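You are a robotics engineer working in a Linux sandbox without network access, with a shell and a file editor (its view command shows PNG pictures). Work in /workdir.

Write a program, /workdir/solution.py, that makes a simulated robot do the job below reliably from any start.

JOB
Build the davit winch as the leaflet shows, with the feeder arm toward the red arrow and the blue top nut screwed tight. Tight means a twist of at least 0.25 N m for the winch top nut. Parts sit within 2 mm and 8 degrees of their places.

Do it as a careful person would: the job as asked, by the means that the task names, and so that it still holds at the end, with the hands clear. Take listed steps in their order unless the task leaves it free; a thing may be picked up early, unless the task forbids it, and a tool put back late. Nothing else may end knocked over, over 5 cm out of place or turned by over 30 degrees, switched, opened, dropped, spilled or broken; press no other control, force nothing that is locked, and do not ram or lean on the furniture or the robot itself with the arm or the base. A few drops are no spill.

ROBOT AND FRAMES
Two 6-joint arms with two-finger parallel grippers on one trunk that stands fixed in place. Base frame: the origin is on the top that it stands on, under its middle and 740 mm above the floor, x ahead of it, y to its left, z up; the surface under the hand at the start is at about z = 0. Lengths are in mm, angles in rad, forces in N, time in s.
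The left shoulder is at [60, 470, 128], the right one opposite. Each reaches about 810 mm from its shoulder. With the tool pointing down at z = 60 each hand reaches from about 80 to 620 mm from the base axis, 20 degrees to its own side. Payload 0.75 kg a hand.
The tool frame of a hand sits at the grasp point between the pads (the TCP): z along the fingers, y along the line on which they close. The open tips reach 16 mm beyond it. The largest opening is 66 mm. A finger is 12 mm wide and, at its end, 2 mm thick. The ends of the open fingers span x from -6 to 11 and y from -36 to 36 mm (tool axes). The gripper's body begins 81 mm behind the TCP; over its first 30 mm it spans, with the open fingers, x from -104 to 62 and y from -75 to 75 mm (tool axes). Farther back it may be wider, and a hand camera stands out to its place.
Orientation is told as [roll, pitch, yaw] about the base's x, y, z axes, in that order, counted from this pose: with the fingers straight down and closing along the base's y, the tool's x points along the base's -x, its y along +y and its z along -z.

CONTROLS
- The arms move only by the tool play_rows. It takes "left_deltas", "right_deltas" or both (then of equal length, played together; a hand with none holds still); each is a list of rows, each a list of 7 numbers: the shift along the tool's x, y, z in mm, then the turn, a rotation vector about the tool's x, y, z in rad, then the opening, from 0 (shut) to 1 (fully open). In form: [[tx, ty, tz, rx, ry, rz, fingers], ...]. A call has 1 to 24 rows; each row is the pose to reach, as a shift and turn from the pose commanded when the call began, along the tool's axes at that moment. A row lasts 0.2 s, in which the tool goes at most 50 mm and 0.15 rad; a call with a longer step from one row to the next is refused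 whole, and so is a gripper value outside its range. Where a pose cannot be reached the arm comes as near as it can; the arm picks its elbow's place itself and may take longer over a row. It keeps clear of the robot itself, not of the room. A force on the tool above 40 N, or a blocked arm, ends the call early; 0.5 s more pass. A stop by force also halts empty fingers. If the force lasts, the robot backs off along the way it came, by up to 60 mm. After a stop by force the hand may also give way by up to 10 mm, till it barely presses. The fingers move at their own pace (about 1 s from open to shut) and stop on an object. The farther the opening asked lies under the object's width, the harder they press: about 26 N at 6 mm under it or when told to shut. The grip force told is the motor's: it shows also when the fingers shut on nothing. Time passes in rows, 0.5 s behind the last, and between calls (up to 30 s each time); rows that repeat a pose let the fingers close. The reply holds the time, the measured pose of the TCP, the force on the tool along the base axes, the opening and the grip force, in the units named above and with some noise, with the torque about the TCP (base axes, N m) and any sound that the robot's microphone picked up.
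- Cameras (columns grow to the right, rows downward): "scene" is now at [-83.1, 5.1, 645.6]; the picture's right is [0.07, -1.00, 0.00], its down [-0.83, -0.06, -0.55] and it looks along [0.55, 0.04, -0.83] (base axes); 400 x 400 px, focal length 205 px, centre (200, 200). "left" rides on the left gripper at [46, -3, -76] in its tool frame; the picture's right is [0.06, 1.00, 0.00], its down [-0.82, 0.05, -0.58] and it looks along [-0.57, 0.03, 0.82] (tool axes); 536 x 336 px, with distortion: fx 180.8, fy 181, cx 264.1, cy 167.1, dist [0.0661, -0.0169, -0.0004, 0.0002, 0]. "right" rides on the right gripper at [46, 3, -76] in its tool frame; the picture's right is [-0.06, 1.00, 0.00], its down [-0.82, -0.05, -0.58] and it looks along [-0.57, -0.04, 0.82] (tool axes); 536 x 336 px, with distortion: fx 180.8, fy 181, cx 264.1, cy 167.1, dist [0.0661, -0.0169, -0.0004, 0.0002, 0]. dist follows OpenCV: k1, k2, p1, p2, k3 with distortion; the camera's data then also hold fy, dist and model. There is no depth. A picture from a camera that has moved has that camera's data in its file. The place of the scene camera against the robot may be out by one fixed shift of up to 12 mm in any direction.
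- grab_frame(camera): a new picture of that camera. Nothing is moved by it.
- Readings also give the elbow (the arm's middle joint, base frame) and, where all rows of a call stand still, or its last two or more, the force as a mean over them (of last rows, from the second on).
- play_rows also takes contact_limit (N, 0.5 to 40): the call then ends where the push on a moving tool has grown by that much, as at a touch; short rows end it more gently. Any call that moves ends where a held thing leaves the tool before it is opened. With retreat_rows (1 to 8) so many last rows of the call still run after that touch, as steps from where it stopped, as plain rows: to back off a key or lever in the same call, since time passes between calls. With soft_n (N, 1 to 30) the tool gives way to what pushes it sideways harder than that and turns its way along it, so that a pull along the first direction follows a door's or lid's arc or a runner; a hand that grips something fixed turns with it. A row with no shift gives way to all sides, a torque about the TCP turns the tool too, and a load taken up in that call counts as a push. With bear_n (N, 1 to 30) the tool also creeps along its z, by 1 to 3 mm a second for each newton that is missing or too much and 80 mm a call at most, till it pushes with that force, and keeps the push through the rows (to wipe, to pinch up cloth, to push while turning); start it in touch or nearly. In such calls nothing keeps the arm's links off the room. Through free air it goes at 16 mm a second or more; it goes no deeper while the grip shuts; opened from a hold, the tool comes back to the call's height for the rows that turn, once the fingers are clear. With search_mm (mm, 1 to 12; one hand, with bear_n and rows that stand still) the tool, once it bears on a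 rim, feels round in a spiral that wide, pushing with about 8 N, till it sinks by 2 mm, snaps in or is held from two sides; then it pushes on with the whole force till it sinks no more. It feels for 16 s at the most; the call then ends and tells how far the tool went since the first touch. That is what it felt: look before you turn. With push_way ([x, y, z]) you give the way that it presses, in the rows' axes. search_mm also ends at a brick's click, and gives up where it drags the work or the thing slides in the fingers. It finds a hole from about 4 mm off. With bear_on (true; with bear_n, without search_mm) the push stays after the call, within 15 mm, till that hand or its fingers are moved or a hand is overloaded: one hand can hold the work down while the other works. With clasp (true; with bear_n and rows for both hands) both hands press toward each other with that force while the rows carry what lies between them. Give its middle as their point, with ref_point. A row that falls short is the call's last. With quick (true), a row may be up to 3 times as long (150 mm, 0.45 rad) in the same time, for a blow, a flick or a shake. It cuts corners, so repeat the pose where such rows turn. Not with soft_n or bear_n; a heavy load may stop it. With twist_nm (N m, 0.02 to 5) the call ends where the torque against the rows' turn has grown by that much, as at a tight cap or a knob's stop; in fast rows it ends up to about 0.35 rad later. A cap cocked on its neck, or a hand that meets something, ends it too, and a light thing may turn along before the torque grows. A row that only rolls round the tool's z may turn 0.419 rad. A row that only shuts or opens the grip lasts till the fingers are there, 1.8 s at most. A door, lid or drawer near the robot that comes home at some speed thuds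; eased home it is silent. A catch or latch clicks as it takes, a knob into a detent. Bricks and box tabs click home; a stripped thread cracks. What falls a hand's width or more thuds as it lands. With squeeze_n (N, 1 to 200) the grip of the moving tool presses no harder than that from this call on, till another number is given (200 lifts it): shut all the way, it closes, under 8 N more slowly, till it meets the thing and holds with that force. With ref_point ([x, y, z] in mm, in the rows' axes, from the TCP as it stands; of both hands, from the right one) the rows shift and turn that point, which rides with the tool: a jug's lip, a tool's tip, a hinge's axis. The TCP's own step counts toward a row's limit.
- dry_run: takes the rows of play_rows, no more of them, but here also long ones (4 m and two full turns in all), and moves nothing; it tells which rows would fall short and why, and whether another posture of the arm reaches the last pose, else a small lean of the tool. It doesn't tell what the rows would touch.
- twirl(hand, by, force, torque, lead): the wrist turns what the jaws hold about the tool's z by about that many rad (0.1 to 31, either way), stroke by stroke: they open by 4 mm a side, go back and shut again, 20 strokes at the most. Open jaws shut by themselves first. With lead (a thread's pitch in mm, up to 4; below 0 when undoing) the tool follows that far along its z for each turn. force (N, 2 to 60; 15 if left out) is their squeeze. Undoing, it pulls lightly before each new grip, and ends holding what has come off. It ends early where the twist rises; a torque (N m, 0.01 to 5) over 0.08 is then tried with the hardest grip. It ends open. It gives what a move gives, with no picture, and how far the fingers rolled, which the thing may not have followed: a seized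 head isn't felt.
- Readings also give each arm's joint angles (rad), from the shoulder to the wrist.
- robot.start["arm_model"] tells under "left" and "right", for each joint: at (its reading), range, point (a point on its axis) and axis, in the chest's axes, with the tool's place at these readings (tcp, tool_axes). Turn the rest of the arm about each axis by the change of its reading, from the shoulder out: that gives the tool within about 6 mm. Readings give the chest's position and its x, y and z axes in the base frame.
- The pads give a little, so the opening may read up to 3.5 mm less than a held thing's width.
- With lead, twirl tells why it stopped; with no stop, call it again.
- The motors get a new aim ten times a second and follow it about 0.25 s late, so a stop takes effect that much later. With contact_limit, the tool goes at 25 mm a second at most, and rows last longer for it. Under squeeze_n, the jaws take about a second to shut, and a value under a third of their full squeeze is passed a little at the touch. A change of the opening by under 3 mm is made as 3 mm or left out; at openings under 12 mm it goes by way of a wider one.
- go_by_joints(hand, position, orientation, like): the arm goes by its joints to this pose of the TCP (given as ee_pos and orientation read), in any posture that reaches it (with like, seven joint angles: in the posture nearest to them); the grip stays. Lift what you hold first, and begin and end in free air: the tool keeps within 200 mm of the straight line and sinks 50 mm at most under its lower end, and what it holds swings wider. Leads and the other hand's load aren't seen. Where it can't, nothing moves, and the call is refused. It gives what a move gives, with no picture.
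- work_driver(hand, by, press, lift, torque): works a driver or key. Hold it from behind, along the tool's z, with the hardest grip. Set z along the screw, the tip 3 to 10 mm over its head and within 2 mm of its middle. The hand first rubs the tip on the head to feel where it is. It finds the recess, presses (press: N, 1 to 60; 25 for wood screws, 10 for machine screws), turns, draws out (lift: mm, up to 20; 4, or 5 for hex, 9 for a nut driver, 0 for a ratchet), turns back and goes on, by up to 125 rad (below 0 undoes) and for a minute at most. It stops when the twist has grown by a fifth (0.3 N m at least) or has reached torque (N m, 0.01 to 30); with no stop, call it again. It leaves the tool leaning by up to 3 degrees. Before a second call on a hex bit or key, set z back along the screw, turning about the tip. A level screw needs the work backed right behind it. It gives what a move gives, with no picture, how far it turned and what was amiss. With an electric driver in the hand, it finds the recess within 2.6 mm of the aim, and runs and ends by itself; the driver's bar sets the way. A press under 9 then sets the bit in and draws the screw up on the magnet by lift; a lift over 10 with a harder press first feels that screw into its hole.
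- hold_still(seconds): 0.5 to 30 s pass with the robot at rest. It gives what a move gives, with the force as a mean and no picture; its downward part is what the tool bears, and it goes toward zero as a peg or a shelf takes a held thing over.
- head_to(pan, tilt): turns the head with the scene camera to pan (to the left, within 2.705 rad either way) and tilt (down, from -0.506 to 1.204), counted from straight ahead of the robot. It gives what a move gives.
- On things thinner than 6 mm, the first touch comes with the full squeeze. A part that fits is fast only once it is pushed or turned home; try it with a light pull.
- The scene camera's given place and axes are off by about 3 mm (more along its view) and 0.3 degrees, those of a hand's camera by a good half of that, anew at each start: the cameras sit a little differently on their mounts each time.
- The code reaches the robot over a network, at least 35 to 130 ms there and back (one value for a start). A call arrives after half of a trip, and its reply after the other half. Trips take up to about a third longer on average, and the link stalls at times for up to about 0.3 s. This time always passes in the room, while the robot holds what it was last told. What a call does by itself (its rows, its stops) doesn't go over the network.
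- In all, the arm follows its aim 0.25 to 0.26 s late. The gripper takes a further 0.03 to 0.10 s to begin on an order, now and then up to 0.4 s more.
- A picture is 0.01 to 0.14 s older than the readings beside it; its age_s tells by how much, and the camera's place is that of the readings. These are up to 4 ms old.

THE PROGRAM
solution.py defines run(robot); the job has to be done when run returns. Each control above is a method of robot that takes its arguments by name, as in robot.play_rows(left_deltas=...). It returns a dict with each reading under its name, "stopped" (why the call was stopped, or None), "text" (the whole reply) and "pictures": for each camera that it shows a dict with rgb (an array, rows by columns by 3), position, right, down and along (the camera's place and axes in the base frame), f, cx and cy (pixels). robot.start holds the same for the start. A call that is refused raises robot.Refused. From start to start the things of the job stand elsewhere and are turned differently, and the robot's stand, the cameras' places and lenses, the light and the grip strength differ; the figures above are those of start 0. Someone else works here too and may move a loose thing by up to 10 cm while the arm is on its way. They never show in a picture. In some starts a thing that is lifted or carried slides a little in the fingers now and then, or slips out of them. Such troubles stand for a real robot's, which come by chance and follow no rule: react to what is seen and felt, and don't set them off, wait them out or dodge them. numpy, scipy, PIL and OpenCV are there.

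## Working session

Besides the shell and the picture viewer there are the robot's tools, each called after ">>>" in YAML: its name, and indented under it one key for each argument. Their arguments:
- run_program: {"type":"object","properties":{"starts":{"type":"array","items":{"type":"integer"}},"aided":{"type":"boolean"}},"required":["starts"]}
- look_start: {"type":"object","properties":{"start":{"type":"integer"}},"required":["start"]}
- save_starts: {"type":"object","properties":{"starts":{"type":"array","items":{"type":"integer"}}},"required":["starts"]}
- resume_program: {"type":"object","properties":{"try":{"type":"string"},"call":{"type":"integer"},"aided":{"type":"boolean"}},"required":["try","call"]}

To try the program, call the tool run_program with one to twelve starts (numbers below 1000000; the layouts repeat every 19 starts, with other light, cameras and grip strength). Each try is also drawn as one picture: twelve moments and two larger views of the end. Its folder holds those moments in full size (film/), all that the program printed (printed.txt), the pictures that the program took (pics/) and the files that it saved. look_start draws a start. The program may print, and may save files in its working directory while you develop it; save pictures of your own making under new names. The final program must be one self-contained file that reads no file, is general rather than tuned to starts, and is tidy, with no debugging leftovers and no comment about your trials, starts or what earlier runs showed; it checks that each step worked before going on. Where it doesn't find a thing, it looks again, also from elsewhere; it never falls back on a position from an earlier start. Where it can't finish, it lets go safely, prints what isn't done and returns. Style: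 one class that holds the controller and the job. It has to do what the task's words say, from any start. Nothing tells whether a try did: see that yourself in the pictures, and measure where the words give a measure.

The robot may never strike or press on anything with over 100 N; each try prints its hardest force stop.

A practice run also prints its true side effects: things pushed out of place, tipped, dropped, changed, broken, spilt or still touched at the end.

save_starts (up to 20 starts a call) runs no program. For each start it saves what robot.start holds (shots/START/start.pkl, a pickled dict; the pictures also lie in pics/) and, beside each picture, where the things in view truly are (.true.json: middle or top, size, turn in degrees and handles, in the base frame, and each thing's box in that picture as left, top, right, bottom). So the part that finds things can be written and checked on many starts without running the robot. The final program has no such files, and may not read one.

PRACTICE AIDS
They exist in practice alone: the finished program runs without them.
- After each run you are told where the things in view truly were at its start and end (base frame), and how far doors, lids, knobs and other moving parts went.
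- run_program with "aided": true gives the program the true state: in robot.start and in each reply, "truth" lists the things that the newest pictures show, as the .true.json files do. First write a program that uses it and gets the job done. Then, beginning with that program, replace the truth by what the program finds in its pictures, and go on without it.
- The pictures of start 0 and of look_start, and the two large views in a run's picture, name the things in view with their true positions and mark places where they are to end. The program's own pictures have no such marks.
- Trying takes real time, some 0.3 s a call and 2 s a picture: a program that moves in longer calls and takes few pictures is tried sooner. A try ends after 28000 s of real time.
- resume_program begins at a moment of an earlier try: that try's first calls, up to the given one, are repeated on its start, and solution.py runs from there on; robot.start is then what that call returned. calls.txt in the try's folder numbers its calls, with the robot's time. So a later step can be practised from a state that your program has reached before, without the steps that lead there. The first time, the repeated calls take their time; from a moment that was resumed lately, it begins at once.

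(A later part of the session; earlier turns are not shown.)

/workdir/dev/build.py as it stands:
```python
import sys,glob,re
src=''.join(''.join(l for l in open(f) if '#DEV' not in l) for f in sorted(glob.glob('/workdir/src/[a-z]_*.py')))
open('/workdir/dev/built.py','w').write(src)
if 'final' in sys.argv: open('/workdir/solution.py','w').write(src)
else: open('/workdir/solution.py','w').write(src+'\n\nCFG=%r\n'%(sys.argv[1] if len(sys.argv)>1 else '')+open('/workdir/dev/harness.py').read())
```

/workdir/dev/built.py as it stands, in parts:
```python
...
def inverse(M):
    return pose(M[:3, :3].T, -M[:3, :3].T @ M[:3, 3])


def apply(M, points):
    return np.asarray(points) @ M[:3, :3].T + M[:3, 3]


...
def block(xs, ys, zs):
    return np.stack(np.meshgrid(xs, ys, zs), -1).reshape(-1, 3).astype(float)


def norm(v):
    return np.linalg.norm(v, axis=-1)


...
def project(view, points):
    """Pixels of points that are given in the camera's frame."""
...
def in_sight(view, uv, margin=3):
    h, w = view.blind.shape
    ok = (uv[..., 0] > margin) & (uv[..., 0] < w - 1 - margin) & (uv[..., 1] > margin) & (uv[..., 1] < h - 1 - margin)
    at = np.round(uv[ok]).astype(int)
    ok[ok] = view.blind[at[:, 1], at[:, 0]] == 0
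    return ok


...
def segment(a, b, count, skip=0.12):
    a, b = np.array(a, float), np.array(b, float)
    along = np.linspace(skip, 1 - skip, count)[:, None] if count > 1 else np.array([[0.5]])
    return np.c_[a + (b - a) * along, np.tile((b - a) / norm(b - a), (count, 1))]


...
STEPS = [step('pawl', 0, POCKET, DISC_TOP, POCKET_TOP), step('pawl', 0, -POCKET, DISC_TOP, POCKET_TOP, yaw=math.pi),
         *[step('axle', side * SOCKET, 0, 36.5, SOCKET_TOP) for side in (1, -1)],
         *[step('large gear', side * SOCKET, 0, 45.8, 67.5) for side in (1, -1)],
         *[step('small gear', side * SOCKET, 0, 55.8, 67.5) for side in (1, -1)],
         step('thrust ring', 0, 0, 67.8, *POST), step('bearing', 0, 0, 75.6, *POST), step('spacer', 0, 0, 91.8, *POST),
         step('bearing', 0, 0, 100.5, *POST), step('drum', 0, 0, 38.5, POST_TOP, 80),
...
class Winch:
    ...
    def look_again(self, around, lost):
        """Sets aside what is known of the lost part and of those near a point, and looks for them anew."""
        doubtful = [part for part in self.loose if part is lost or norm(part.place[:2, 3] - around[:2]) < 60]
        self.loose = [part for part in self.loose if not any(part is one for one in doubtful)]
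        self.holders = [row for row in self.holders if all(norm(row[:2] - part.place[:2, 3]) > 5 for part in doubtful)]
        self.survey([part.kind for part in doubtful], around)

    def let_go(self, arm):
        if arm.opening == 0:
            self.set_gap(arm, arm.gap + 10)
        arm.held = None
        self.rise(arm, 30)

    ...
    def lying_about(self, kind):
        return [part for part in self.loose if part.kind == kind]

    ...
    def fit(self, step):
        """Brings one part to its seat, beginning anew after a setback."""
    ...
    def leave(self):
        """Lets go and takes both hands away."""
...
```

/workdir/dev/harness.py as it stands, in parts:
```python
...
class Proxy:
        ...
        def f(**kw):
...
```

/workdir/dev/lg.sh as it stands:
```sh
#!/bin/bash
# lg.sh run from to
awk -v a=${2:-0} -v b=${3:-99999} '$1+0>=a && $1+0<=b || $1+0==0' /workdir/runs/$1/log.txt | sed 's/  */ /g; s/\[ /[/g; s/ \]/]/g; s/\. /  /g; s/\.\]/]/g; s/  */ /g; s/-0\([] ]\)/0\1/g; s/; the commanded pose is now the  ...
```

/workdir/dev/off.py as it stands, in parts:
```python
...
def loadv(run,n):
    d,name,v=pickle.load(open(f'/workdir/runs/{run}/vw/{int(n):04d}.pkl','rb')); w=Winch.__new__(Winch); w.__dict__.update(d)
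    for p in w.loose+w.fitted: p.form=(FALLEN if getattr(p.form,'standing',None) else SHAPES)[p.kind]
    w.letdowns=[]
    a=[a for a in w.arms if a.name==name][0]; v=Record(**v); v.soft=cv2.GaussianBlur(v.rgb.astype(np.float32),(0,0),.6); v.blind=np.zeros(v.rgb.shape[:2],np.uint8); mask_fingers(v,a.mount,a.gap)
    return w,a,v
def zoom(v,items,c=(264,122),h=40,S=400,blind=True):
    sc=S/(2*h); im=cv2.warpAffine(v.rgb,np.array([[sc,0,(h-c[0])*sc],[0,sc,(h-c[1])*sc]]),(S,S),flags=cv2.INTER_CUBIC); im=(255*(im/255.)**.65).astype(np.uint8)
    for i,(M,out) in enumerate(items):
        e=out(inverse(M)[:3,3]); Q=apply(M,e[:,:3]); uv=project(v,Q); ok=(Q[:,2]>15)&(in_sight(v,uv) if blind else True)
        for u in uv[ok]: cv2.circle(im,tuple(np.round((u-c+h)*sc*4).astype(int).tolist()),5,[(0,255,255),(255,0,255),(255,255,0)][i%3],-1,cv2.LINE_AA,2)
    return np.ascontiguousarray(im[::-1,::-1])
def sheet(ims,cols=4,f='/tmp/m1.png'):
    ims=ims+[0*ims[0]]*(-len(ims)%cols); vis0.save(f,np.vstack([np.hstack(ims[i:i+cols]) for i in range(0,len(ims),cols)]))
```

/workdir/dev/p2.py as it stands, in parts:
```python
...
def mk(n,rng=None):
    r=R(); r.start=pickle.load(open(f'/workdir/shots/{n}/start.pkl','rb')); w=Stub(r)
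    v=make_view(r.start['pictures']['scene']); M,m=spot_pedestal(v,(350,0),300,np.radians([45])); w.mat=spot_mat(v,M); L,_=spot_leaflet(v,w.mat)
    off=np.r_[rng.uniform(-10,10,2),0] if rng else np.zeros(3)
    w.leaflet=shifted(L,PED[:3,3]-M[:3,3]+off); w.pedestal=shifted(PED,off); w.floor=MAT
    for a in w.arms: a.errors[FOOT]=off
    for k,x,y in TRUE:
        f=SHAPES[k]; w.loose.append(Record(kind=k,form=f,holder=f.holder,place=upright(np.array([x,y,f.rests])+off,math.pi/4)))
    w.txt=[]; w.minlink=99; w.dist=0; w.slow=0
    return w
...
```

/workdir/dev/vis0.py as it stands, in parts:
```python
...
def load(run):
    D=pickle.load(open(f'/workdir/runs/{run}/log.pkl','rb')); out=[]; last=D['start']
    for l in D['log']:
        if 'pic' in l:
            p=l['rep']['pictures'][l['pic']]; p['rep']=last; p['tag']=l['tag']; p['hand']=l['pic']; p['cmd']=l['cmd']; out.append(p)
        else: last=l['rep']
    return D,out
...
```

>>> resume_program:
  try: "021_start38"
  call: 34

```text
start 38: the program ran to its end; ended at 82 s after 0 calls; force stops 0; side effects: none; picture: runs/023_start38/film.png
truly, at the start (base frame, mm): gear axle middle [339.0, -120.0, 25.0], turned 45.0 degrees; large winch gear middle [297.0, -163.0, 14.0], turned 45.0 degrees; small winch gear middle [251.0, -209.0, 14.0], turned 45.0 degrees; gear axle middle [297.0, -78.0, 25.0], turned 45.0 degrees; large winch gear middle [255.0, -120.0, 14.0], turned 45.0 degrees; thrust ring middle [233.0, -28.0, 13.0], turned 45.0 degrees; roller bearing middle [177.0, -85.0, 17.0], turned 45.0 degrees; bearing spacer middle [124.0, -138.0, 14.0], turned 45.0 degrees; roller bearing middle [124.0, -32.0, 17.0], turned 45.0 degrees; winch drum middle [453.0, 240.0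, 49.0], turned 45.0 degrees; black tailing jaw middle [544.0, 106.0, 16.0], turned 45.0 degrees; grey tailing jaw middle [619.0, 180.0, 16.0], turned 45.0 degrees; line feeder arm middle [590.0, 300.0, 30.0], turned 45.0 degrees; winch spindle middle [182.0, 30.0, 58.0], turned 45.0 degrees; winch top nut middle [679.0, 240.0, 16.0], turned 45.0 degrees; winch leaflet middle [197.0, 266.0, 133.0], turned 43.0 degrees
truly, at the end (base frame, mm): gear axle middle [339.0, -120.0, 25.0], turned 45.0 degrees; large winch gear middle [297.0, -163.0, 14.0], turned 45.0 degrees; small winch gear middle [251.0, -209.0, 14.0], turned 45.0 degrees; winch pawl middle [209.0, -251.0, 19.0], turned 45.0 degrees; gear axle middle [297.0, -78.0, 25.0], turned 45.0 degrees; large winch gear middle [255.0, -120.0, 14.0], turned 45.0 degrees; small winch gear middle [209.0, -166.0, 14.0], turned 45.0 degrees; winch pawl middle [115.0, -176.0, 13.0], turned -68.0 degrees; thrust ring middle [233.0, -28.0, 13.0], turned 45.0 degrees; roller bearing middle [177.0, -85.0, 17.0], turned 45.0 degrees; bearing spacer middle [124.0, -138.0, 14.0], turned 45.0 degrees; roller bearing middle [124.0, -32.0, 17.0], turned 45.0 degrees; winch drum middle [453.0, 240.0, 49.0], turned 45.0 degrees; black tailing jaw middle [544.0, 106.0, 16.0], turned 45.0 degrees; grey tailing jaw middle [619.0, 180.0, 16.0], turned 45.0 degrees; line feeder arm middle [590.0, 300.0, 30.0], turned 45.0 degrees
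34 0 FAIL AttributeError("'Dev' object has no attribute 'leg'")
34 0 END wall 0
```

```bash
cd /workdir/dev; cat > c1.py <<'E'
arm=w.arms[1]; part=min(w.lying_about('pawl'),key=lambda p:norm(p.place[:2,3]-(166,-212)))
w.let_go(arm); w.look_again(part.place[:3,3]*(1,1,0),part)
w.fit(STEPS[0]); w.fit(STEPS[1]); w.leave()
E
python3 build.py "draw=0,resume='021_start38/st/r0034.pkl',code='c1.py'"
```

```text
(no output)
```

>>> resume_program:
  try: "021_start38"
  call: 34

```text
start 38: the program ran to its end; ended at 1979 s after 567 calls; force stops 6, the hardest at 49 N; side effects: none; picture: runs/024_start38/film.png
truly, at the start (base frame, mm): gear axle middle [339.0, -120.0, 25.0], turned 45.0 degrees; large winch gear middle [297.0, -163.0, 14.0], turned 45.0 degrees; small winch gear middle [251.0, -209.0, 14.0], turned 45.0 degrees; gear axle middle [297.0, -78.0, 25.0], turned 45.0 degrees; large winch gear middle [255.0, -120.0, 14.0], turned 45.0 degrees; thrust ring middle [233.0, -28.0, 13.0], turned 45.0 degrees; roller bearing middle [177.0, -85.0, 17.0], turned 45.0 degrees; bearing spacer middle [124.0, -138.0, 14.0], turned 45.0 degrees; roller bearing middle [124.0, -32.0, 17.0], turned 45.0 degrees; winch drum middle [453.0, 240.0, 49.0], turned 45.0 degrees; black tailing jaw middle [544.0, 106.0, 16.0], turned 45.0 degrees; grey tailing jaw middle [619.0, 180.0, 16.0], turned 45.0 degrees; line feeder arm middle [590.0, 300.0, 30.0], turned 45.0 degrees; winch spindle middle [182.0, 30.0, 58.0], turned 45.0 degrees; winch top nut middle [679.0, 240.0, 16.0], turned 45.0 degrees; winch leaflet middle [197.0, 266.0, 133.0], turned 43.0 degrees
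truly, at the end (base frame, mm): large winch gear middle [297.0, -163.0, 14.0], turned 45.0 degrees; large winch gear middle [255.0, -120.0, 14.0], turned 45.0 degrees; thrust ring middle [233.0, -28.0, 13.0], turned 45.0 degrees; roller bearing middle [177.0, -85.0, 17.0], turned 45.0 degrees; bearing spacer middle [124.0, -138.0, 14.0], turned 45.0 degrees; roller bearing middle [124.0, -32.0, 17.0], turned 45.0 degrees; winch drum middle [453.0, 240.0, 49.0], turned 45.0 degrees; black tailing jaw middle [544.0, 106.0, 16.0], turned 45.0 degrees; grey tailing jaw middle [619.0, 180.0, 16.0], turned 45.0 degrees; line feeder arm middle [590.0, 300.0, 30.0], turned 45.0 degrees; winch spindle middle [182.0, 30.0, 58.0], turned 45.0 degrees; winch top nut middle [679.0, 240.0, 16.0], turned 45.0 degrees; winch pedestal middle [357.0, 74.0, 85.0], turned 45.0 degrees; winch kit board middle [375.0, 57.0, 22.0], turned 45.0 degrees; blue mailer front wall middle [569.0, 103.0, -214.0], turned to 0.0 degrees (shut 90.0, open 0.0); winch leaflet middle [197.0, 266.0, 133.0], turned 43.0 degrees
truly, parts that move: blue mailer front wall turns from 90 (shut) to 0 (open) degrees: 0 at the start, 0 to 0 on the way, 0 at the end
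pawl: the fingers are blocked
pawl: the fingers are blocked
pawl: it is not where it was
pawl: it is not where it was
pawl: the fingers are blocked
pawl: the fingers are blocked
pawl: it is not where it was
pawl: it is not where it was
pawl: the fingers are blocked
pawl: the fingers are blocked
601 1979.3 FAIL Setback('it could not be fitted')
601 1979.3 END wall 5191
```

```bash
cd /workdir; W=190 dev/lg.sh 024_start38 | grep -v "nudge" | head -130
```

```text
 35 83 straight z 81.8 miss [-0.8 -0.8 0.2] [0 0.2 -0.2] F [-0.1, 0.2, -6.2]
 38 89 travel right [111 -223 164] miss [-0.6 -0.6 -0.9]
 39 89 right ped none 0.00
 39 89 found pawl [208.4 -254.2] 46.4 1.72
 39 89 found FALLEN pawl [113.1 -180.1] -168.3 1.53
 39 89 found small gear [207.9 -168.6] 12.3 1.44
 39 89 SNAP 00
 39 89 PLAN pawl right cost 5.7 link 257 tilt 36.0 yaw 32.9 32.0 from [208 -254] to [327 98 36] 5.1s
 40 102 travel right [202 -259 85] miss [-0.4 0.6 0.2]
 41 102 part 0.93/65 odd 0.5 at [209.1 -254.2] 44.5 moved [0.7 0] arm [0 -0.1 -0.1] | ped none 0.00
 42 104 straight z 53.4 miss [-0.1 -0.1 -0.6] [0.1 0 0.1] F [0.3, 0.9, 4.0]
 43 104 part 0.87/61 odd 1.2 at [209.3 -254.2] 44.9 moved [0.2 0] arm [-0.4 -0.3 -0.5] | ped none 0.00
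 45 106 part 0.93/65 odd 0.9 at [209.3 -254.3] 45.3 moved [0 0] arm [-0.1 0 -0.4] | ped none 0.00
 47 108 part 0.90/63 odd 0.5 at [209.4 -254.3] 44.9 moved [0 0] arm [0 0.1 0] | ped none 0.00
 48 109 gap 0 -> 8.4 33.4
 49 111 straight z 50.2 miss [-0.1 -0.1 0.4] [0 0.1 -0.2] F [1.4, -0.2, -7.2]
 50 111 watch ['0.68/23', '0.82/27', '0.88/29'] dgrip [-0.3 0.2 -0.1] [0 0.2 0] off [-333.4 -162.1 -11.4] [0.2 0.4 -0.3] | ped none 0.00
 51 115 travel right [320 92 94] miss [-0.8 -0.1 -0.4]
 52 115 watch ['0.79/26', '0.84/27'] dgrip [0 0 0] [0 0 0] off [0.2 1 31.2] [0 -0.2 0.3] | ped 0.85/133 odd 1.5 d [-0.4 0.7 -0.2]
 54 117 watch ['0.82/27', '0.88/29'] dgrip [0 0 0] [0 0 0] off [-0.5 0.7 15.8] [-0.1 0 0.3] | ped 0.80/116 odd 0.8 d [0 0.1 -0.1]
 54 117 lower 53.2 -> 51.8 [-0.5 0.7] [-0.1 0 0.3] F [0 2 4]
 56 119 watch ['0.76/25', '0.94/31'] dgrip [0 0 0] [0 0 0] off [-0.6 -0.1 11.3] [0 0.1 -0.2] | ped 0.79/110 odd 0.4 d [-0.1 0 0]
 56 119 lower 48.7 -> 47.3 [-0.6 -0.1] [0 0.1 -0.2] F [-1 -5 2]
 58 120 watch ['0.65/15', '0.77/17'] dgrip [0 0 0] [0 0 0] off [-0.1 0.1 6.5] [0 0.2 -0.3] | ped 0.82/102 odd 0.7 d [-0.1 0.1 0]
 58 120 lower 45.2 -> 42.5 [-0.1 0.1] [0 0.2 -0.3] F [-4 -12 1]
 60 122 watch ['0.67/14'] dgrip [0 0 0] [0 0 0] off [1.8 -0.5 5] [-0.2 -0.1 -0.1] | ped 0.83/100 odd 0.7 d [0 0 -0.1]
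 60 122 lower 38.2 -> 41.0 [1.8 -0.5] [-0.2 -0.1 -0.1] F [-2 -2 4]
 62 123 watch ['0.76/13'] dgrip [0 0 0] [0 0 0] off [1.9 -0.9 1.4] [0.1 0.1 -0.3] | ped 0.74/88 odd 0.9 d [-0.1 0.1 0]
 62 123 lower 34.0 -> 37.4 [1.9 -0.9] [0.1 0.1 -0.3] F [-1 -4 3]
 64 125 watch ['0.73/11'] dgrip [0 0 0] [0 0 0] off [2.6 -0.5 -0.2] [0.2 -0.5 0] | ped 0.73/88 odd 1.4 d [-0.2 0.4 0]
 64 125 lower 31.0 -> 35.8 [2.6 -0.5] [0.2 -0.5 0] F [2 5 12]
 66 129 gap 15.9 -> 16.4 0.1
 67 130 straight z 86.9 miss [0.7 0.5 3.5] [0.1 -0.2 -0.1] F [5.0, 13.2, -3.3]
 68 130 SEEN pawl 0.94/45 [-0.2 0.1 0.7] ped 0.88/130 odd 0.9 d [0.4 -0.2 0.1]
 68 130 SNAP 01
 68 130 PLAN pawl FALLEN rights=False right cost 8.4 link 160 tilt 10.0 yaw 101.7 101.7 from [113 -180] to [137 -215 9] 4.6s
 69 139 travel right [113 -179 73] miss [0.1 0.9 -0.1]
 70 139 part 0.92/71 odd 0.3 at [115.1 -180.5] 22.6 moved [1.9 -0.4] arm [0 -0.1 -0.1] | ped none 0.00
 70 139 RETRY plan
 70 139 PLAN pawl FALLEN rights=True right cost 8.0 link 168 tilt 50.0 yaw 22.6 -140.0 from [115 -180] to [386 -72 9] 1.6s
 71 146 travel right [109 -183 72] miss [0.8 -0.6 -0.8]
 72 146 part 0.73/58 odd 0.7 at [113.3 -183.9] 21.7 moved [-1.8 -3.4] arm [0 0 0.1] | ped none 0.94
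 74 149 regain right [-0.2 0.6 0.7] 
 74 149 straight z 40.2 miss [0.8 4.6 12.3] [0 -0.9 2] F [0.4, -2.7, 13.3]
 75 149 part 0.77/61 odd 1.6 at [113.9 -183.6] 21.4 moved [0.6 0.3] arm [-0.3 0.2 0] | ped none 0.85
 76 151  {} |  4 (right hand): the force on the tool passed its limit at 49 N (the readings are from after the stop) | 
 77 151 regain right [0.1 0.1 0.1] 
 78 151 part 0.77/61 odd 1.1 at [114.2 -183.5] 21.4 moved [0.3 0.1] arm [0 0.1 0.3] | ped none 0.85
 78 151 SETBACK pawl the fingers are blocked
 78 151 SNAP r0078
 79 153 straight z 84.0 miss [-0.3 0.9 -0.5] [0.1 -0.1 0] F [0.1, -0.3, -7.0]
 82 160 travel right [111 -223 164] miss [0.7 -0.1 0]
 83 160 right ped none 0.79
 83 160 found spacer [122.7 -141.9] 0.0 1.74
 83 160 found FALLEN pawl [114 -181] -160.8 1.22
 83 160 RECOVERED False
 83 160 PLAN pawl FALLEN rights=True right cost 6.1 link 160 tilt 50.0 yaw 19.2 -120.0 from [114 -181] to [386 -72 9] 1.5s
 84 170 travel right [108 -183 72] miss [-0.1 -0.3 -1.2]
 85 170 part 0.81/64 odd 0.8 at [113.7 -183.2] 20.2 moved [-0.3 -2.2] arm [0 0 0.1] | ped none 1.00
 85 170 RETRY plan
 85 170 PLAN pawl FALLEN rights=True right cost 4.5 link 164 tilt 50.0 yaw 20.2 -140.0 from [114 -183] to [386 -72 9] 1.0s
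 86 172 travel right [107 -186 72] miss [0.2 0.5 -0.2]
 87 172 part 0.84/66 odd 0.5 at [113.7 -183.3] 21.6 moved [0 -0.1] arm [0 0 0.1] | ped none 1.00
 88 175  {} |  5 (right hand): the force on the tool passed its limit at 40 N (the readings are from after the stop) | 
 89 175 regain right [0.1 0.1 0.2] 
 89 175 straight z 40.2 miss [-1.3 7 13.8] [0.4 -1 1.9] F [0.4, -0.7, 8.5]
 90 175 part 0.87/69 odd 0.9 at [114 -183.2] 21.6 moved [0.3 0.1] arm [-0.2 0.2 0.1] | ped none 0.73
 90 175 SETBACK pawl the fingers are blocked
 90 175 SNAP r0090
 91 177 straight z 83.8 miss [-0.6 0.8 -0.2] [0.2 -0.1 -0.2] F [0.5, -0.8, -7.1]
 94 183 travel right [111 -223 164] miss [0.2 -0.1 0.4]
 95 183 right ped none 0.79
 96 188 travel right [181 -149 164] miss [-1.6 0.2 -0.7]
 97 188 right ped 0.85/125 odd 2.0 d [-1 0 -0.8]
 98 195 travel right [96 -213 164] miss [0.7 1.3 1.5]
 99 195 right ped none 0.00
 100 201 travel right [253 -75 164] miss [0.6 0.1 -1.1]
 101 201 right ped 0.84/184 odd 1.2 d [-0.6 -0.2 -0.6]
 102 208 travel right [196 8 164] miss [1.4 -0.2 -0.3]
 103 208 right ped 0.93/67 odd 1.0 d [-0.3 -0.4 -0.2]
 104 217 travel right [168 -136 164] miss [1 0.4 0.5]
 105 217 right ped none 1.00
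 106 223 travel right [253 -224 164] miss [0.5 0.5 0.2]
 107 223 right ped 0.91/71 odd 1.3 d [-0.4 -0.4 -0.7]
 108 229 travel right [392 -60 164] miss [-0.1 0.5 0.3]
 109 229 right ped 0.88/61 odd 1.5 d [0.7 -0.9 0]
 110 236 travel right [326 -150 164] miss [-0.9 1 1]
 111 236 right ped 1.00/36 odd 1.3 d [-0.2 -0.5 -0.6]
 112 242 travel right [455 -23 159] miss [-1.8 0.9 -0.1]
 113 242 right ped 0.92/162 odd 1.0 d [0 -0.3 -0.8]
 114 248 travel right [390 -480 300] miss [0.3 -0.1 0.9]
 115 252 travel left [180 38 163] miss [2 -0.4 -0.4]
 116 252 left ped 0.87/196 odd 1.2 d [-0.6 -1.3 0.1]
 117 257 travel left [388 253 163] miss [-0.4 -1.7 0.3]
 118 257 left ped 0.86/146 odd 0.8 d [-0.1 0.1 -0.6]
 119 262 travel left [466 176 163] miss [-0.1 -0.2 0.2]
 120 262 left ped 0.87/135 odd 0.8 d [-0.1 0 -0.4]
 121 269 travel left [537 247 163] miss [0.5 1.3 -0.1]
 122 269 left ped none 1.00
 123 276 travel left [384 234 163] miss [0.4 -1.3 -0.5]
 124 276 left ped none 0.94
 125 281 travel left [461 158 163] miss [-1.7 -2.3 -0.5]
 126 281 left ped none 1.00
 127 286 travel left [531 393 163] miss [0.8 -0.5 -0.4]
 128 286 left ped none 0.00
 129 292 travel left [592 183 157] miss [0.9 -1.3 0.8]
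 130 292 left ped none 0.00
 131 298 travel left [609 317 163] miss [1 0.7 -0.2]
 132 298 left ped none 0.00
 132 298 found spacer [122.5 -141.6] -0.0 1.65
 132 298 found pawl [195.9 -30.6] -173.5 1.13
 132 298 RECOVERED False
 132 298 PLAN pawl right cost 5.6 link 23 tilt 36.0 yaw 20.0 59.0 from [196 -31] to [379 47 36] 0.6s
 133 304 travel left [390 480 300] miss [-1.1 -1 -1.6]
 134 309 travel right [195 -32 85] miss [-0.2 -0.9 -0.2]
 135 309 SETBACK pawl it is not where it was
 135 309 SNAP r0135
 136 311 straight z 115.7 miss [-0.8 0.2 0.2] [0 -0.1 0] F [0.0, 0.8, -6.4]
 139 317 travel right [108 -72 164] miss [1.1 -0.9 -1]
 140 317 right ped 1.00/53 odd 1.2 d [-0.6 0.4 0]
 141 324 travel right [168 -136 164] miss [0.6 -0.5 -0.1]
 142 324 right ped none 1.00
 143 335 travel right [196 8 164] miss [0.5 -0.3 -0.6]
 144 335 right ped 0.93/67 odd 0.9 d [-0.3 -0.4 -0.1]
 145 343 travel right [111 -223 164] miss [0.5 0.5 0.3]
 146 343 right ped none 0.00
 147 351 travel right [318 -134 164] miss [0.2 0.3 -0.1]
 148 351 right ped 0.91/131 odd 1.3 d [0.4 -0.6 -0.4]
 149 360 travel right [181 -149 164] miss [-0.5 0.5 0.6]
 150 360 right ped 0.89/57 odd 1.2 d [-0.6 0 -0.3]
```

View /workdir/runs/024_start38/film.png

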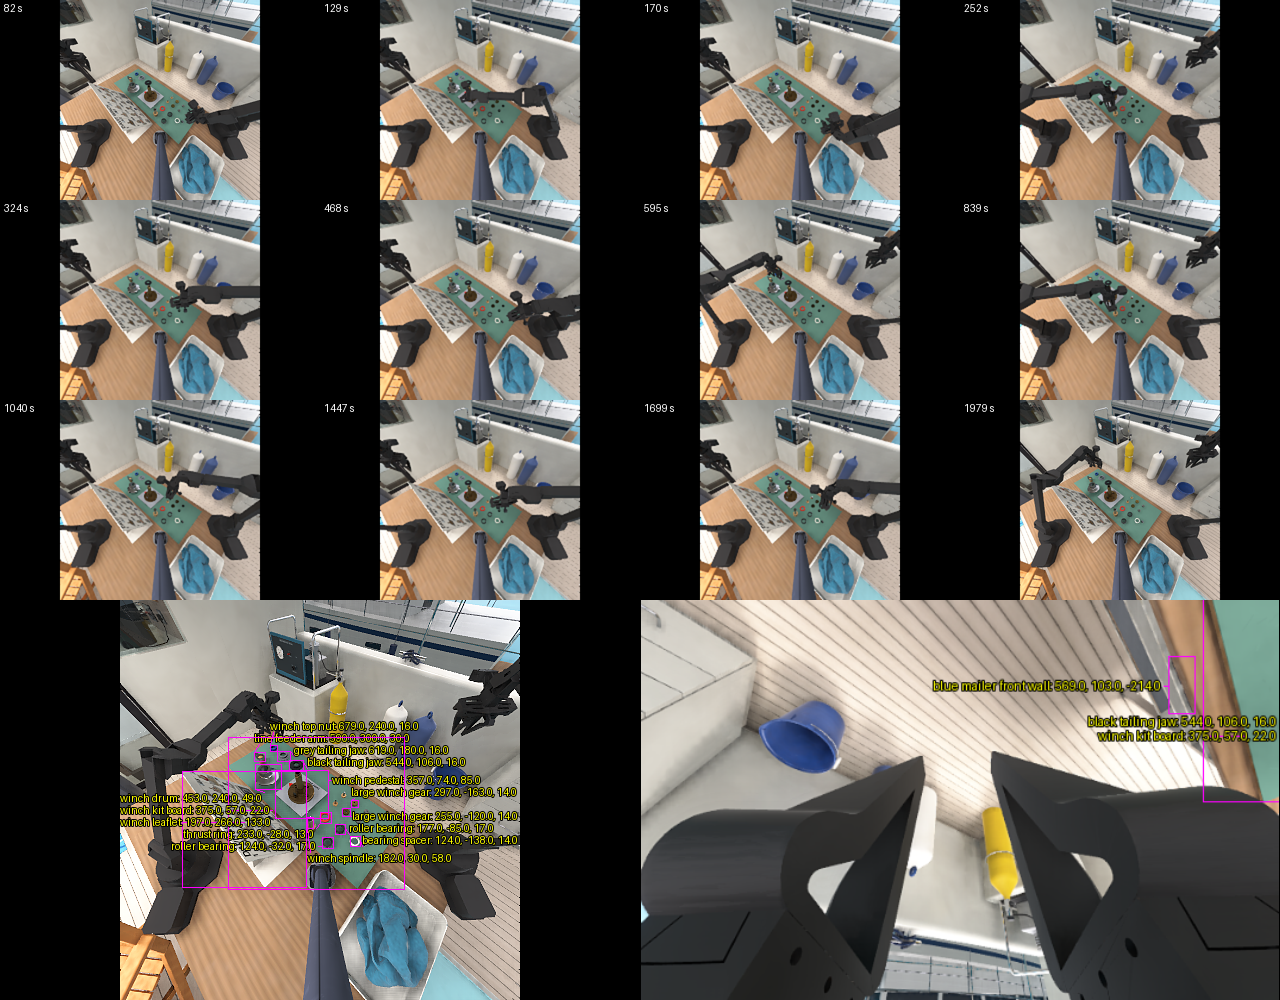

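```bash
cd /workdir; W=220 dev/lg.sh 024_start38 70 78; grep -h "PLAN\|SETBACK\|found" runs/024_start38/log.txt | cut -c1-170 | tail -n +17; ls runs/024_start38/film | head -20
```

```text
 70 139 part 0.92/71 odd 0.3 at [115.1 -180.5] 22.6 moved [1.9 -0.4] arm [0 -0.1 -0.1] | ped none 0.00
 70 139 RETRY plan
 70 139 PLAN pawl FALLEN rights=True right cost 8.0 link 168 tilt 50.0 yaw 22.6 -140.0 from [115 -180] to [386 -72 9] 1.6s
 71 146 travel right [109 -183 72] miss [0.8 -0.6 -0.8]
 72 146 part 0.73/58 odd 0.7 at [113.3 -183.9] 21.7 moved [-1.8 -3.4] arm [0 0 0.1] | ped none 0.94
 74 149 regain right [-0.2 0.6 0.7] 
 74 149 straight z 40.2 miss [0.8 4.6 12.3] [0 -0.9 2] F [0.4, -2.7, 13.3]
 74 149 nudge z 30.5 miss [0.9 4.9 12.4] [0 -0.9 2]
 75 149 part 0.77/61 odd 1.6 at [113.9 -183.6] 21.4 moved [0.6 0.3] arm [-0.3 0.2 0] | ped none 0.85
 76 151  {} |  4 (right hand): the force on the tool passed its limit at 49 N (the readings are from after the stop) | 
 77 151 regain right [0.1 0.1 0.1] 
 77 151 nudge z 19.8 miss [-1 7.1 24.4] [-0.2 -1.5 3.5]
 78 151 part 0.77/61 odd 1.1 at [114.2 -183.5] 21.4 moved [0.3 0.1] arm [0 0.1 0.3] | ped none 0.85
 78 151 SETBACK pawl the fingers are blocked
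 78 151 SNAP r0078
 File "solution.py", line 2024, in run
 if 'code' in OPT: globals()['w']=w; exec(open('/workdir/dev/'+OPT['code']).read(),globals()); return
 ~~~~^^^^^^^^^^^^^^^^^^^^^^^^^^^^^^^^^^^^^^^^^^^^^^^^^^^^
 File "<string>", line 3, in <module>
 File "solution.py", line 2007, in fit
 s.k=[st is step for st in STEPS].index(True); s.snap('%02d'%s.k); super().fit(step)
 ~~~~~~~~~~~^^^^^^
 File "solution.py", line 1831, in fit
 raise Setback('it could not be fitted')
<run_path>.Setback: it could not be fitted

 159  395    found  thrust ring [230. -32.] 0.0 1.92
 159  395    found  pawl [ 21.2 -47.1] -119.4 1.16
 171  428    found  pawl [ 118.  -167.2] -169.4 1.19
 171  428 PLAN pawl right cost 11.1 link 183 tilt 20.0 yaw 100.6 100.6 from [ 118. -167.] to [439. -18.   9.] 96.1s
 174  446 SETBACK pawl it is not where it was
 183  468    found  spacer [ 122.4 -143. ] -0.0 1.75
 183  468    found FALLEN pawl [ 112.1 -181.9] 22.2 1.16
 183  468 PLAN pawl FALLEN rights=True right cost 5.4 link 168 tilt 50.0 yaw 22.2 -140.0 from [ 112. -182.] to [386. -72.   9.] 2.0s
 188  481 SETBACK pawl the fingers are blocked
 232  643    found  spacer [ 121.9 -143. ] 0.0 1.72
 232  643    found FALLEN pawl [ 113.5 -181.7] 23.0 0.91
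 232  643 PLAN pawl FALLEN rights=True right cost 6.2 link 170 tilt 50.0 yaw 23.0 -140.0 from [ 113. -182.] to [386. -72.   9.] 1.5s
 238  658 SETBACK pawl the fingers are blocked
 282  819    found  spacer [ 121.8 -143.1] 0.0 1.64
 282  819    found  pawl [ 21.4 -46.2] -118.0 0.90
 327  976    found  pawl [ 115.2 -167.6] 30.6 1.11
 327  976 PLAN pawl right cost 5.9 link 117 tilt 36.0 yaw -135.9 59.0 from [ 115. -168.] to [379.  47.  36.] 402.0s
 331  995 SETBACK pawl it is not where it was
 374 1160    found  spacer [ 121.7 -143.6] -0.0 1.71
 374 1160    found  pawl [239.5  54.6] -53.9 1.00
 418 1352    found  pawl [ 22.2 -45.6] -119.5 0.68
 461 1532    found  pawl [ 113.9 -169.7] 33.6 0.56
 461 1532 PLAN pawl right cost 5.3 link 111 tilt 36.0 yaw -132.9 59.0 from [ 114. -170.] to [379.  47.  36.] 1047.2s
 465 1547 SETBACK pawl it is not where it was
 504 1670    found  spacer [ 122.1 -143.1] 0.0 1.69
 504 1670    found FALLEN pawl [ 111.8 -182.2] 20.3 0.67
 504 1670 PLAN pawl FALLEN rights=True right cost 5.5 link 163 tilt 50.0 yaw 20.3 -140.0 from [ 112. -182.] to [386. -72.   9.] 1.0s
 510 1685 SETBACK pawl the fingers are blocked
 552 1821    found  spacer [ 121.5 -142.9] -0.0 1.65
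 552 1821    found FALLEN pawl [ 111.8 -182. ] 20.1 0.46
 552 1821 PLAN pawl FALLEN rights=True right cost 5.7 link 163 tilt 50.0 yaw 20.1 -140.0 from [ 112. -182.] to [386. -72.   9.] 1.7s
 560 1840 SETBACK pawl the fingers are blocked
 601 1979    found  spacer [ 121.6 -142.8] -0.0 1.64
 601 1979    found  pawl [ 21.8 -45.6] -119.0 0.43
00_82s.png
01_129s.png
02_170s.png
03_252s.png
04_324s.png
05_468s.png
06_595s.png
07_839s.png
08_1040s.png
09_1447s.png
10_1699s.png
11_1979s.png
```

```bash
cd /workdir/dev; ls ../shots | tr '\n' ' '; cat > z15.py <<'E'
from off import *
ims=[]
for n in sorted(map(int,__import__('os').listdir('/workdir/shots'))):
    try: S=pickle.load(open(f'/workdir/shots/{n}/start.pkl','rb'))
    except Exception as e: print(n,e); continue
    im=np.ascontiguousarray(np.asarray(S['pictures']['scene']['rgb'],np.uint8)[60:380,40:360]); cv2.putText(im,str(n),(5,22),0,.8,(255,255,0),2); ims.append(im)
sheet(ims[:20],5)
E
python3 z15.py
```

```text
0 1 11 13 14 15 16 2 3 4 5 6 7 8 9 
```

View /tmp/m1.png

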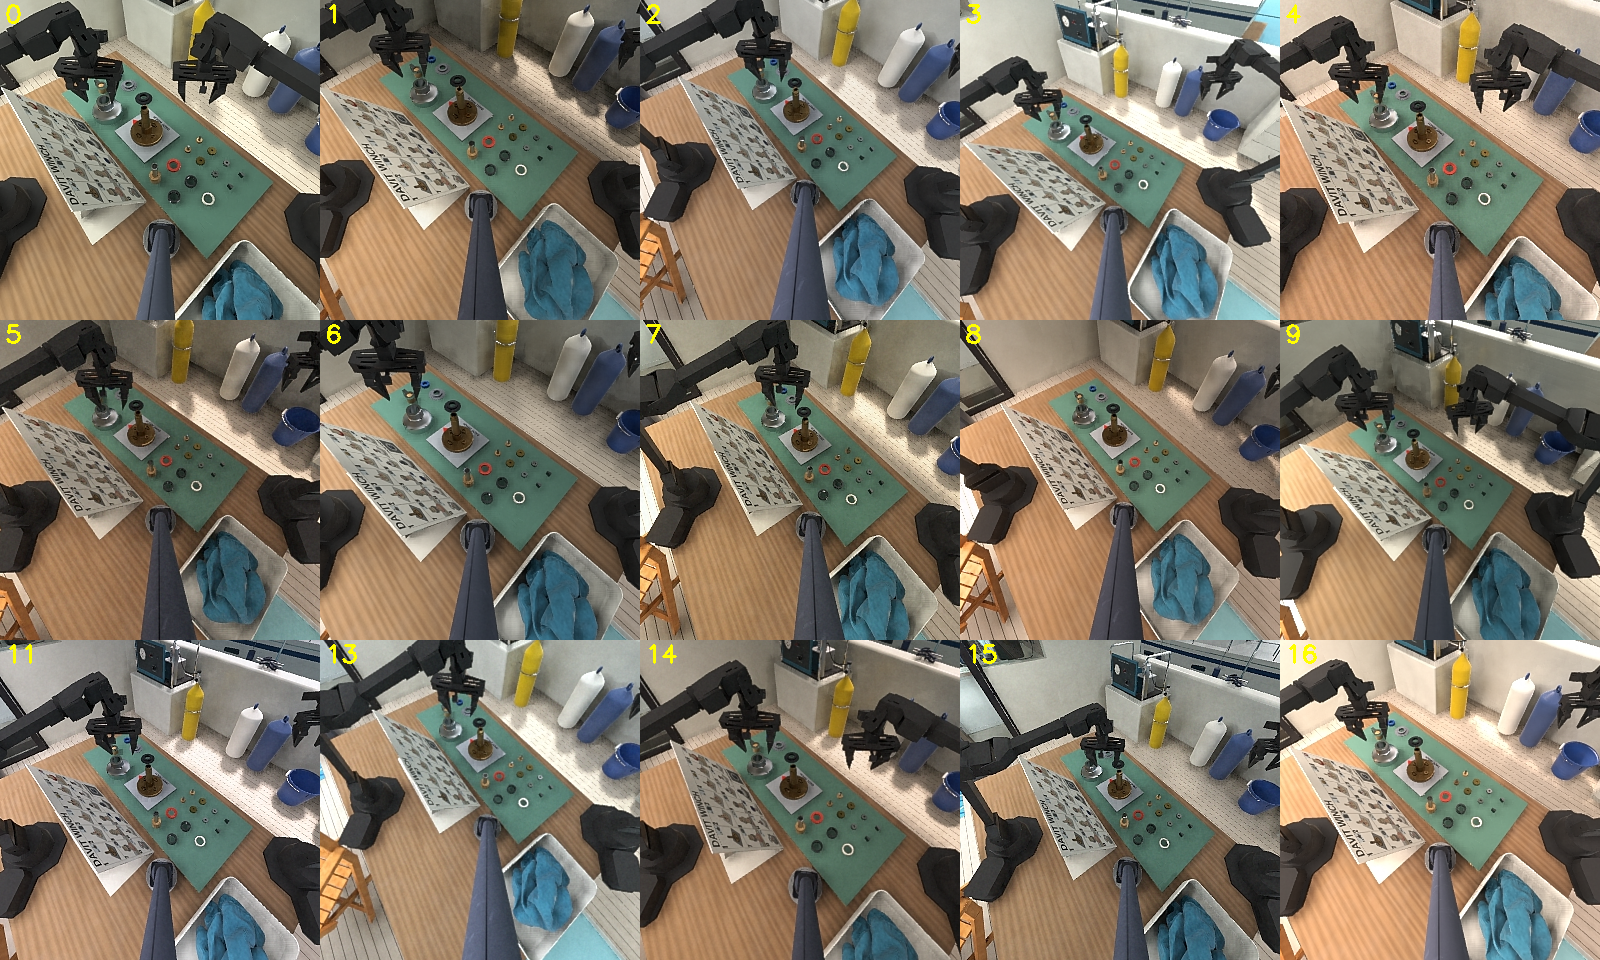

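```bash
cd /workdir/dev; cat > z16.py <<'E'
from off import *
import os
ns=sorted(int(f[:4]) for f in os.listdir('/workdir/runs/024_start38/vw'))
ims=[];seen=[]
for n in ns:
    w,a,v=loadv('024_start38',n)
    P=apply(inverse(v.camera),np.array([[-20,-230,60.]]))
    if P[0,2]>20 and in_sight(v,project(v,P),25)[0] and all(norm(v.camera[:3,3]-s)>50 for s in seen):
        seen.append(v.camera[:3,3]); im=np.ascontiguousarray(v.rgb); cv2.putText(im,str(n),(5,22),0,.8,(255,255,0),2); ims.append(im); print(n,a.name,v.camera[:3,3])
print(w.mat.place,w.mat.half,apply(w.mat.place,block((-w.mat.half[0],w.mat.half[0]),(-w.mat.half[1],w.mat.half[1]),(0,))))
sheet(ims[:9],3)
E
python3 z16.py
```

```text
163 left [174.4   -7.8  230.03]
169 left [238.48  76.9  230.12]
430 left [167.79 -56.2  191.79]
[[  0.71  -0.71   0.   369.07]
 [  0.71   0.71   0.    52.13]
 [  0.     0.     1.     9.  ]
 [  0.     0.     0.     1.  ]] [418.61 164.05] [[ 189.07 -359.87    9.  ]
 [ 781.07  232.13    9.  ]
 [ -42.93 -127.87    9.  ]
 [ 549.07  464.13    9.  ]]
```

View /tmp/m1.png

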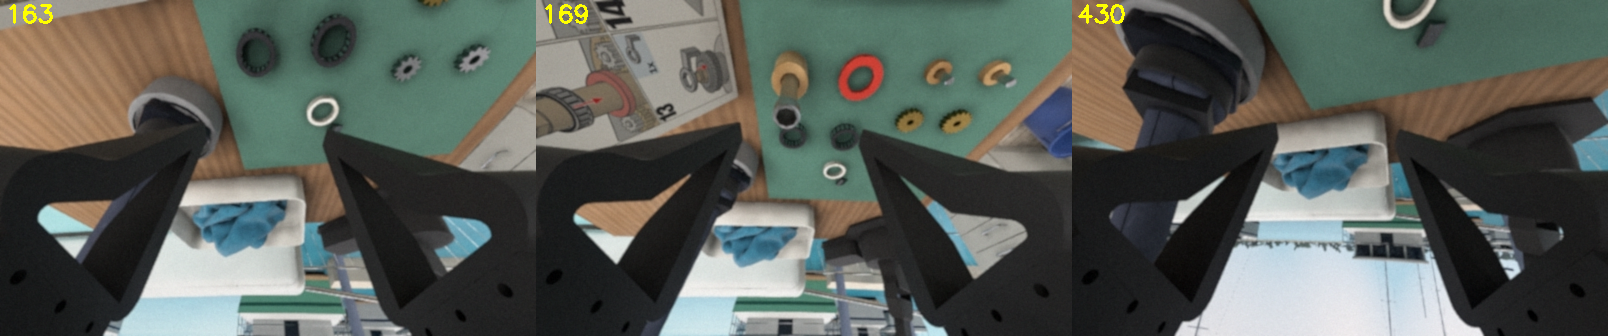

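```bash
cd /workdir/dev; cat > z17.py <<'E'
from off import *
ims=[]
for n in (163,169):
    w,a,v=loadv('024_start38',n)
    items=[]
    for z in (0,60,100,140):
        items.append((inverse(v.camera)@w.mat.place,lambda eye,z=z:segment((-418.6-45,-60,z-9),(-418.6-45,150,z-9),12)))
    ims.append(zoom(v,items,c=(240,200),h=80,S=700,blind=False))
sheet(ims,2)
S=pickle.load(open('/workdir/shots/2/start.pkl','rb'))
E
python3 z17.py
```

```text
(no output)
```

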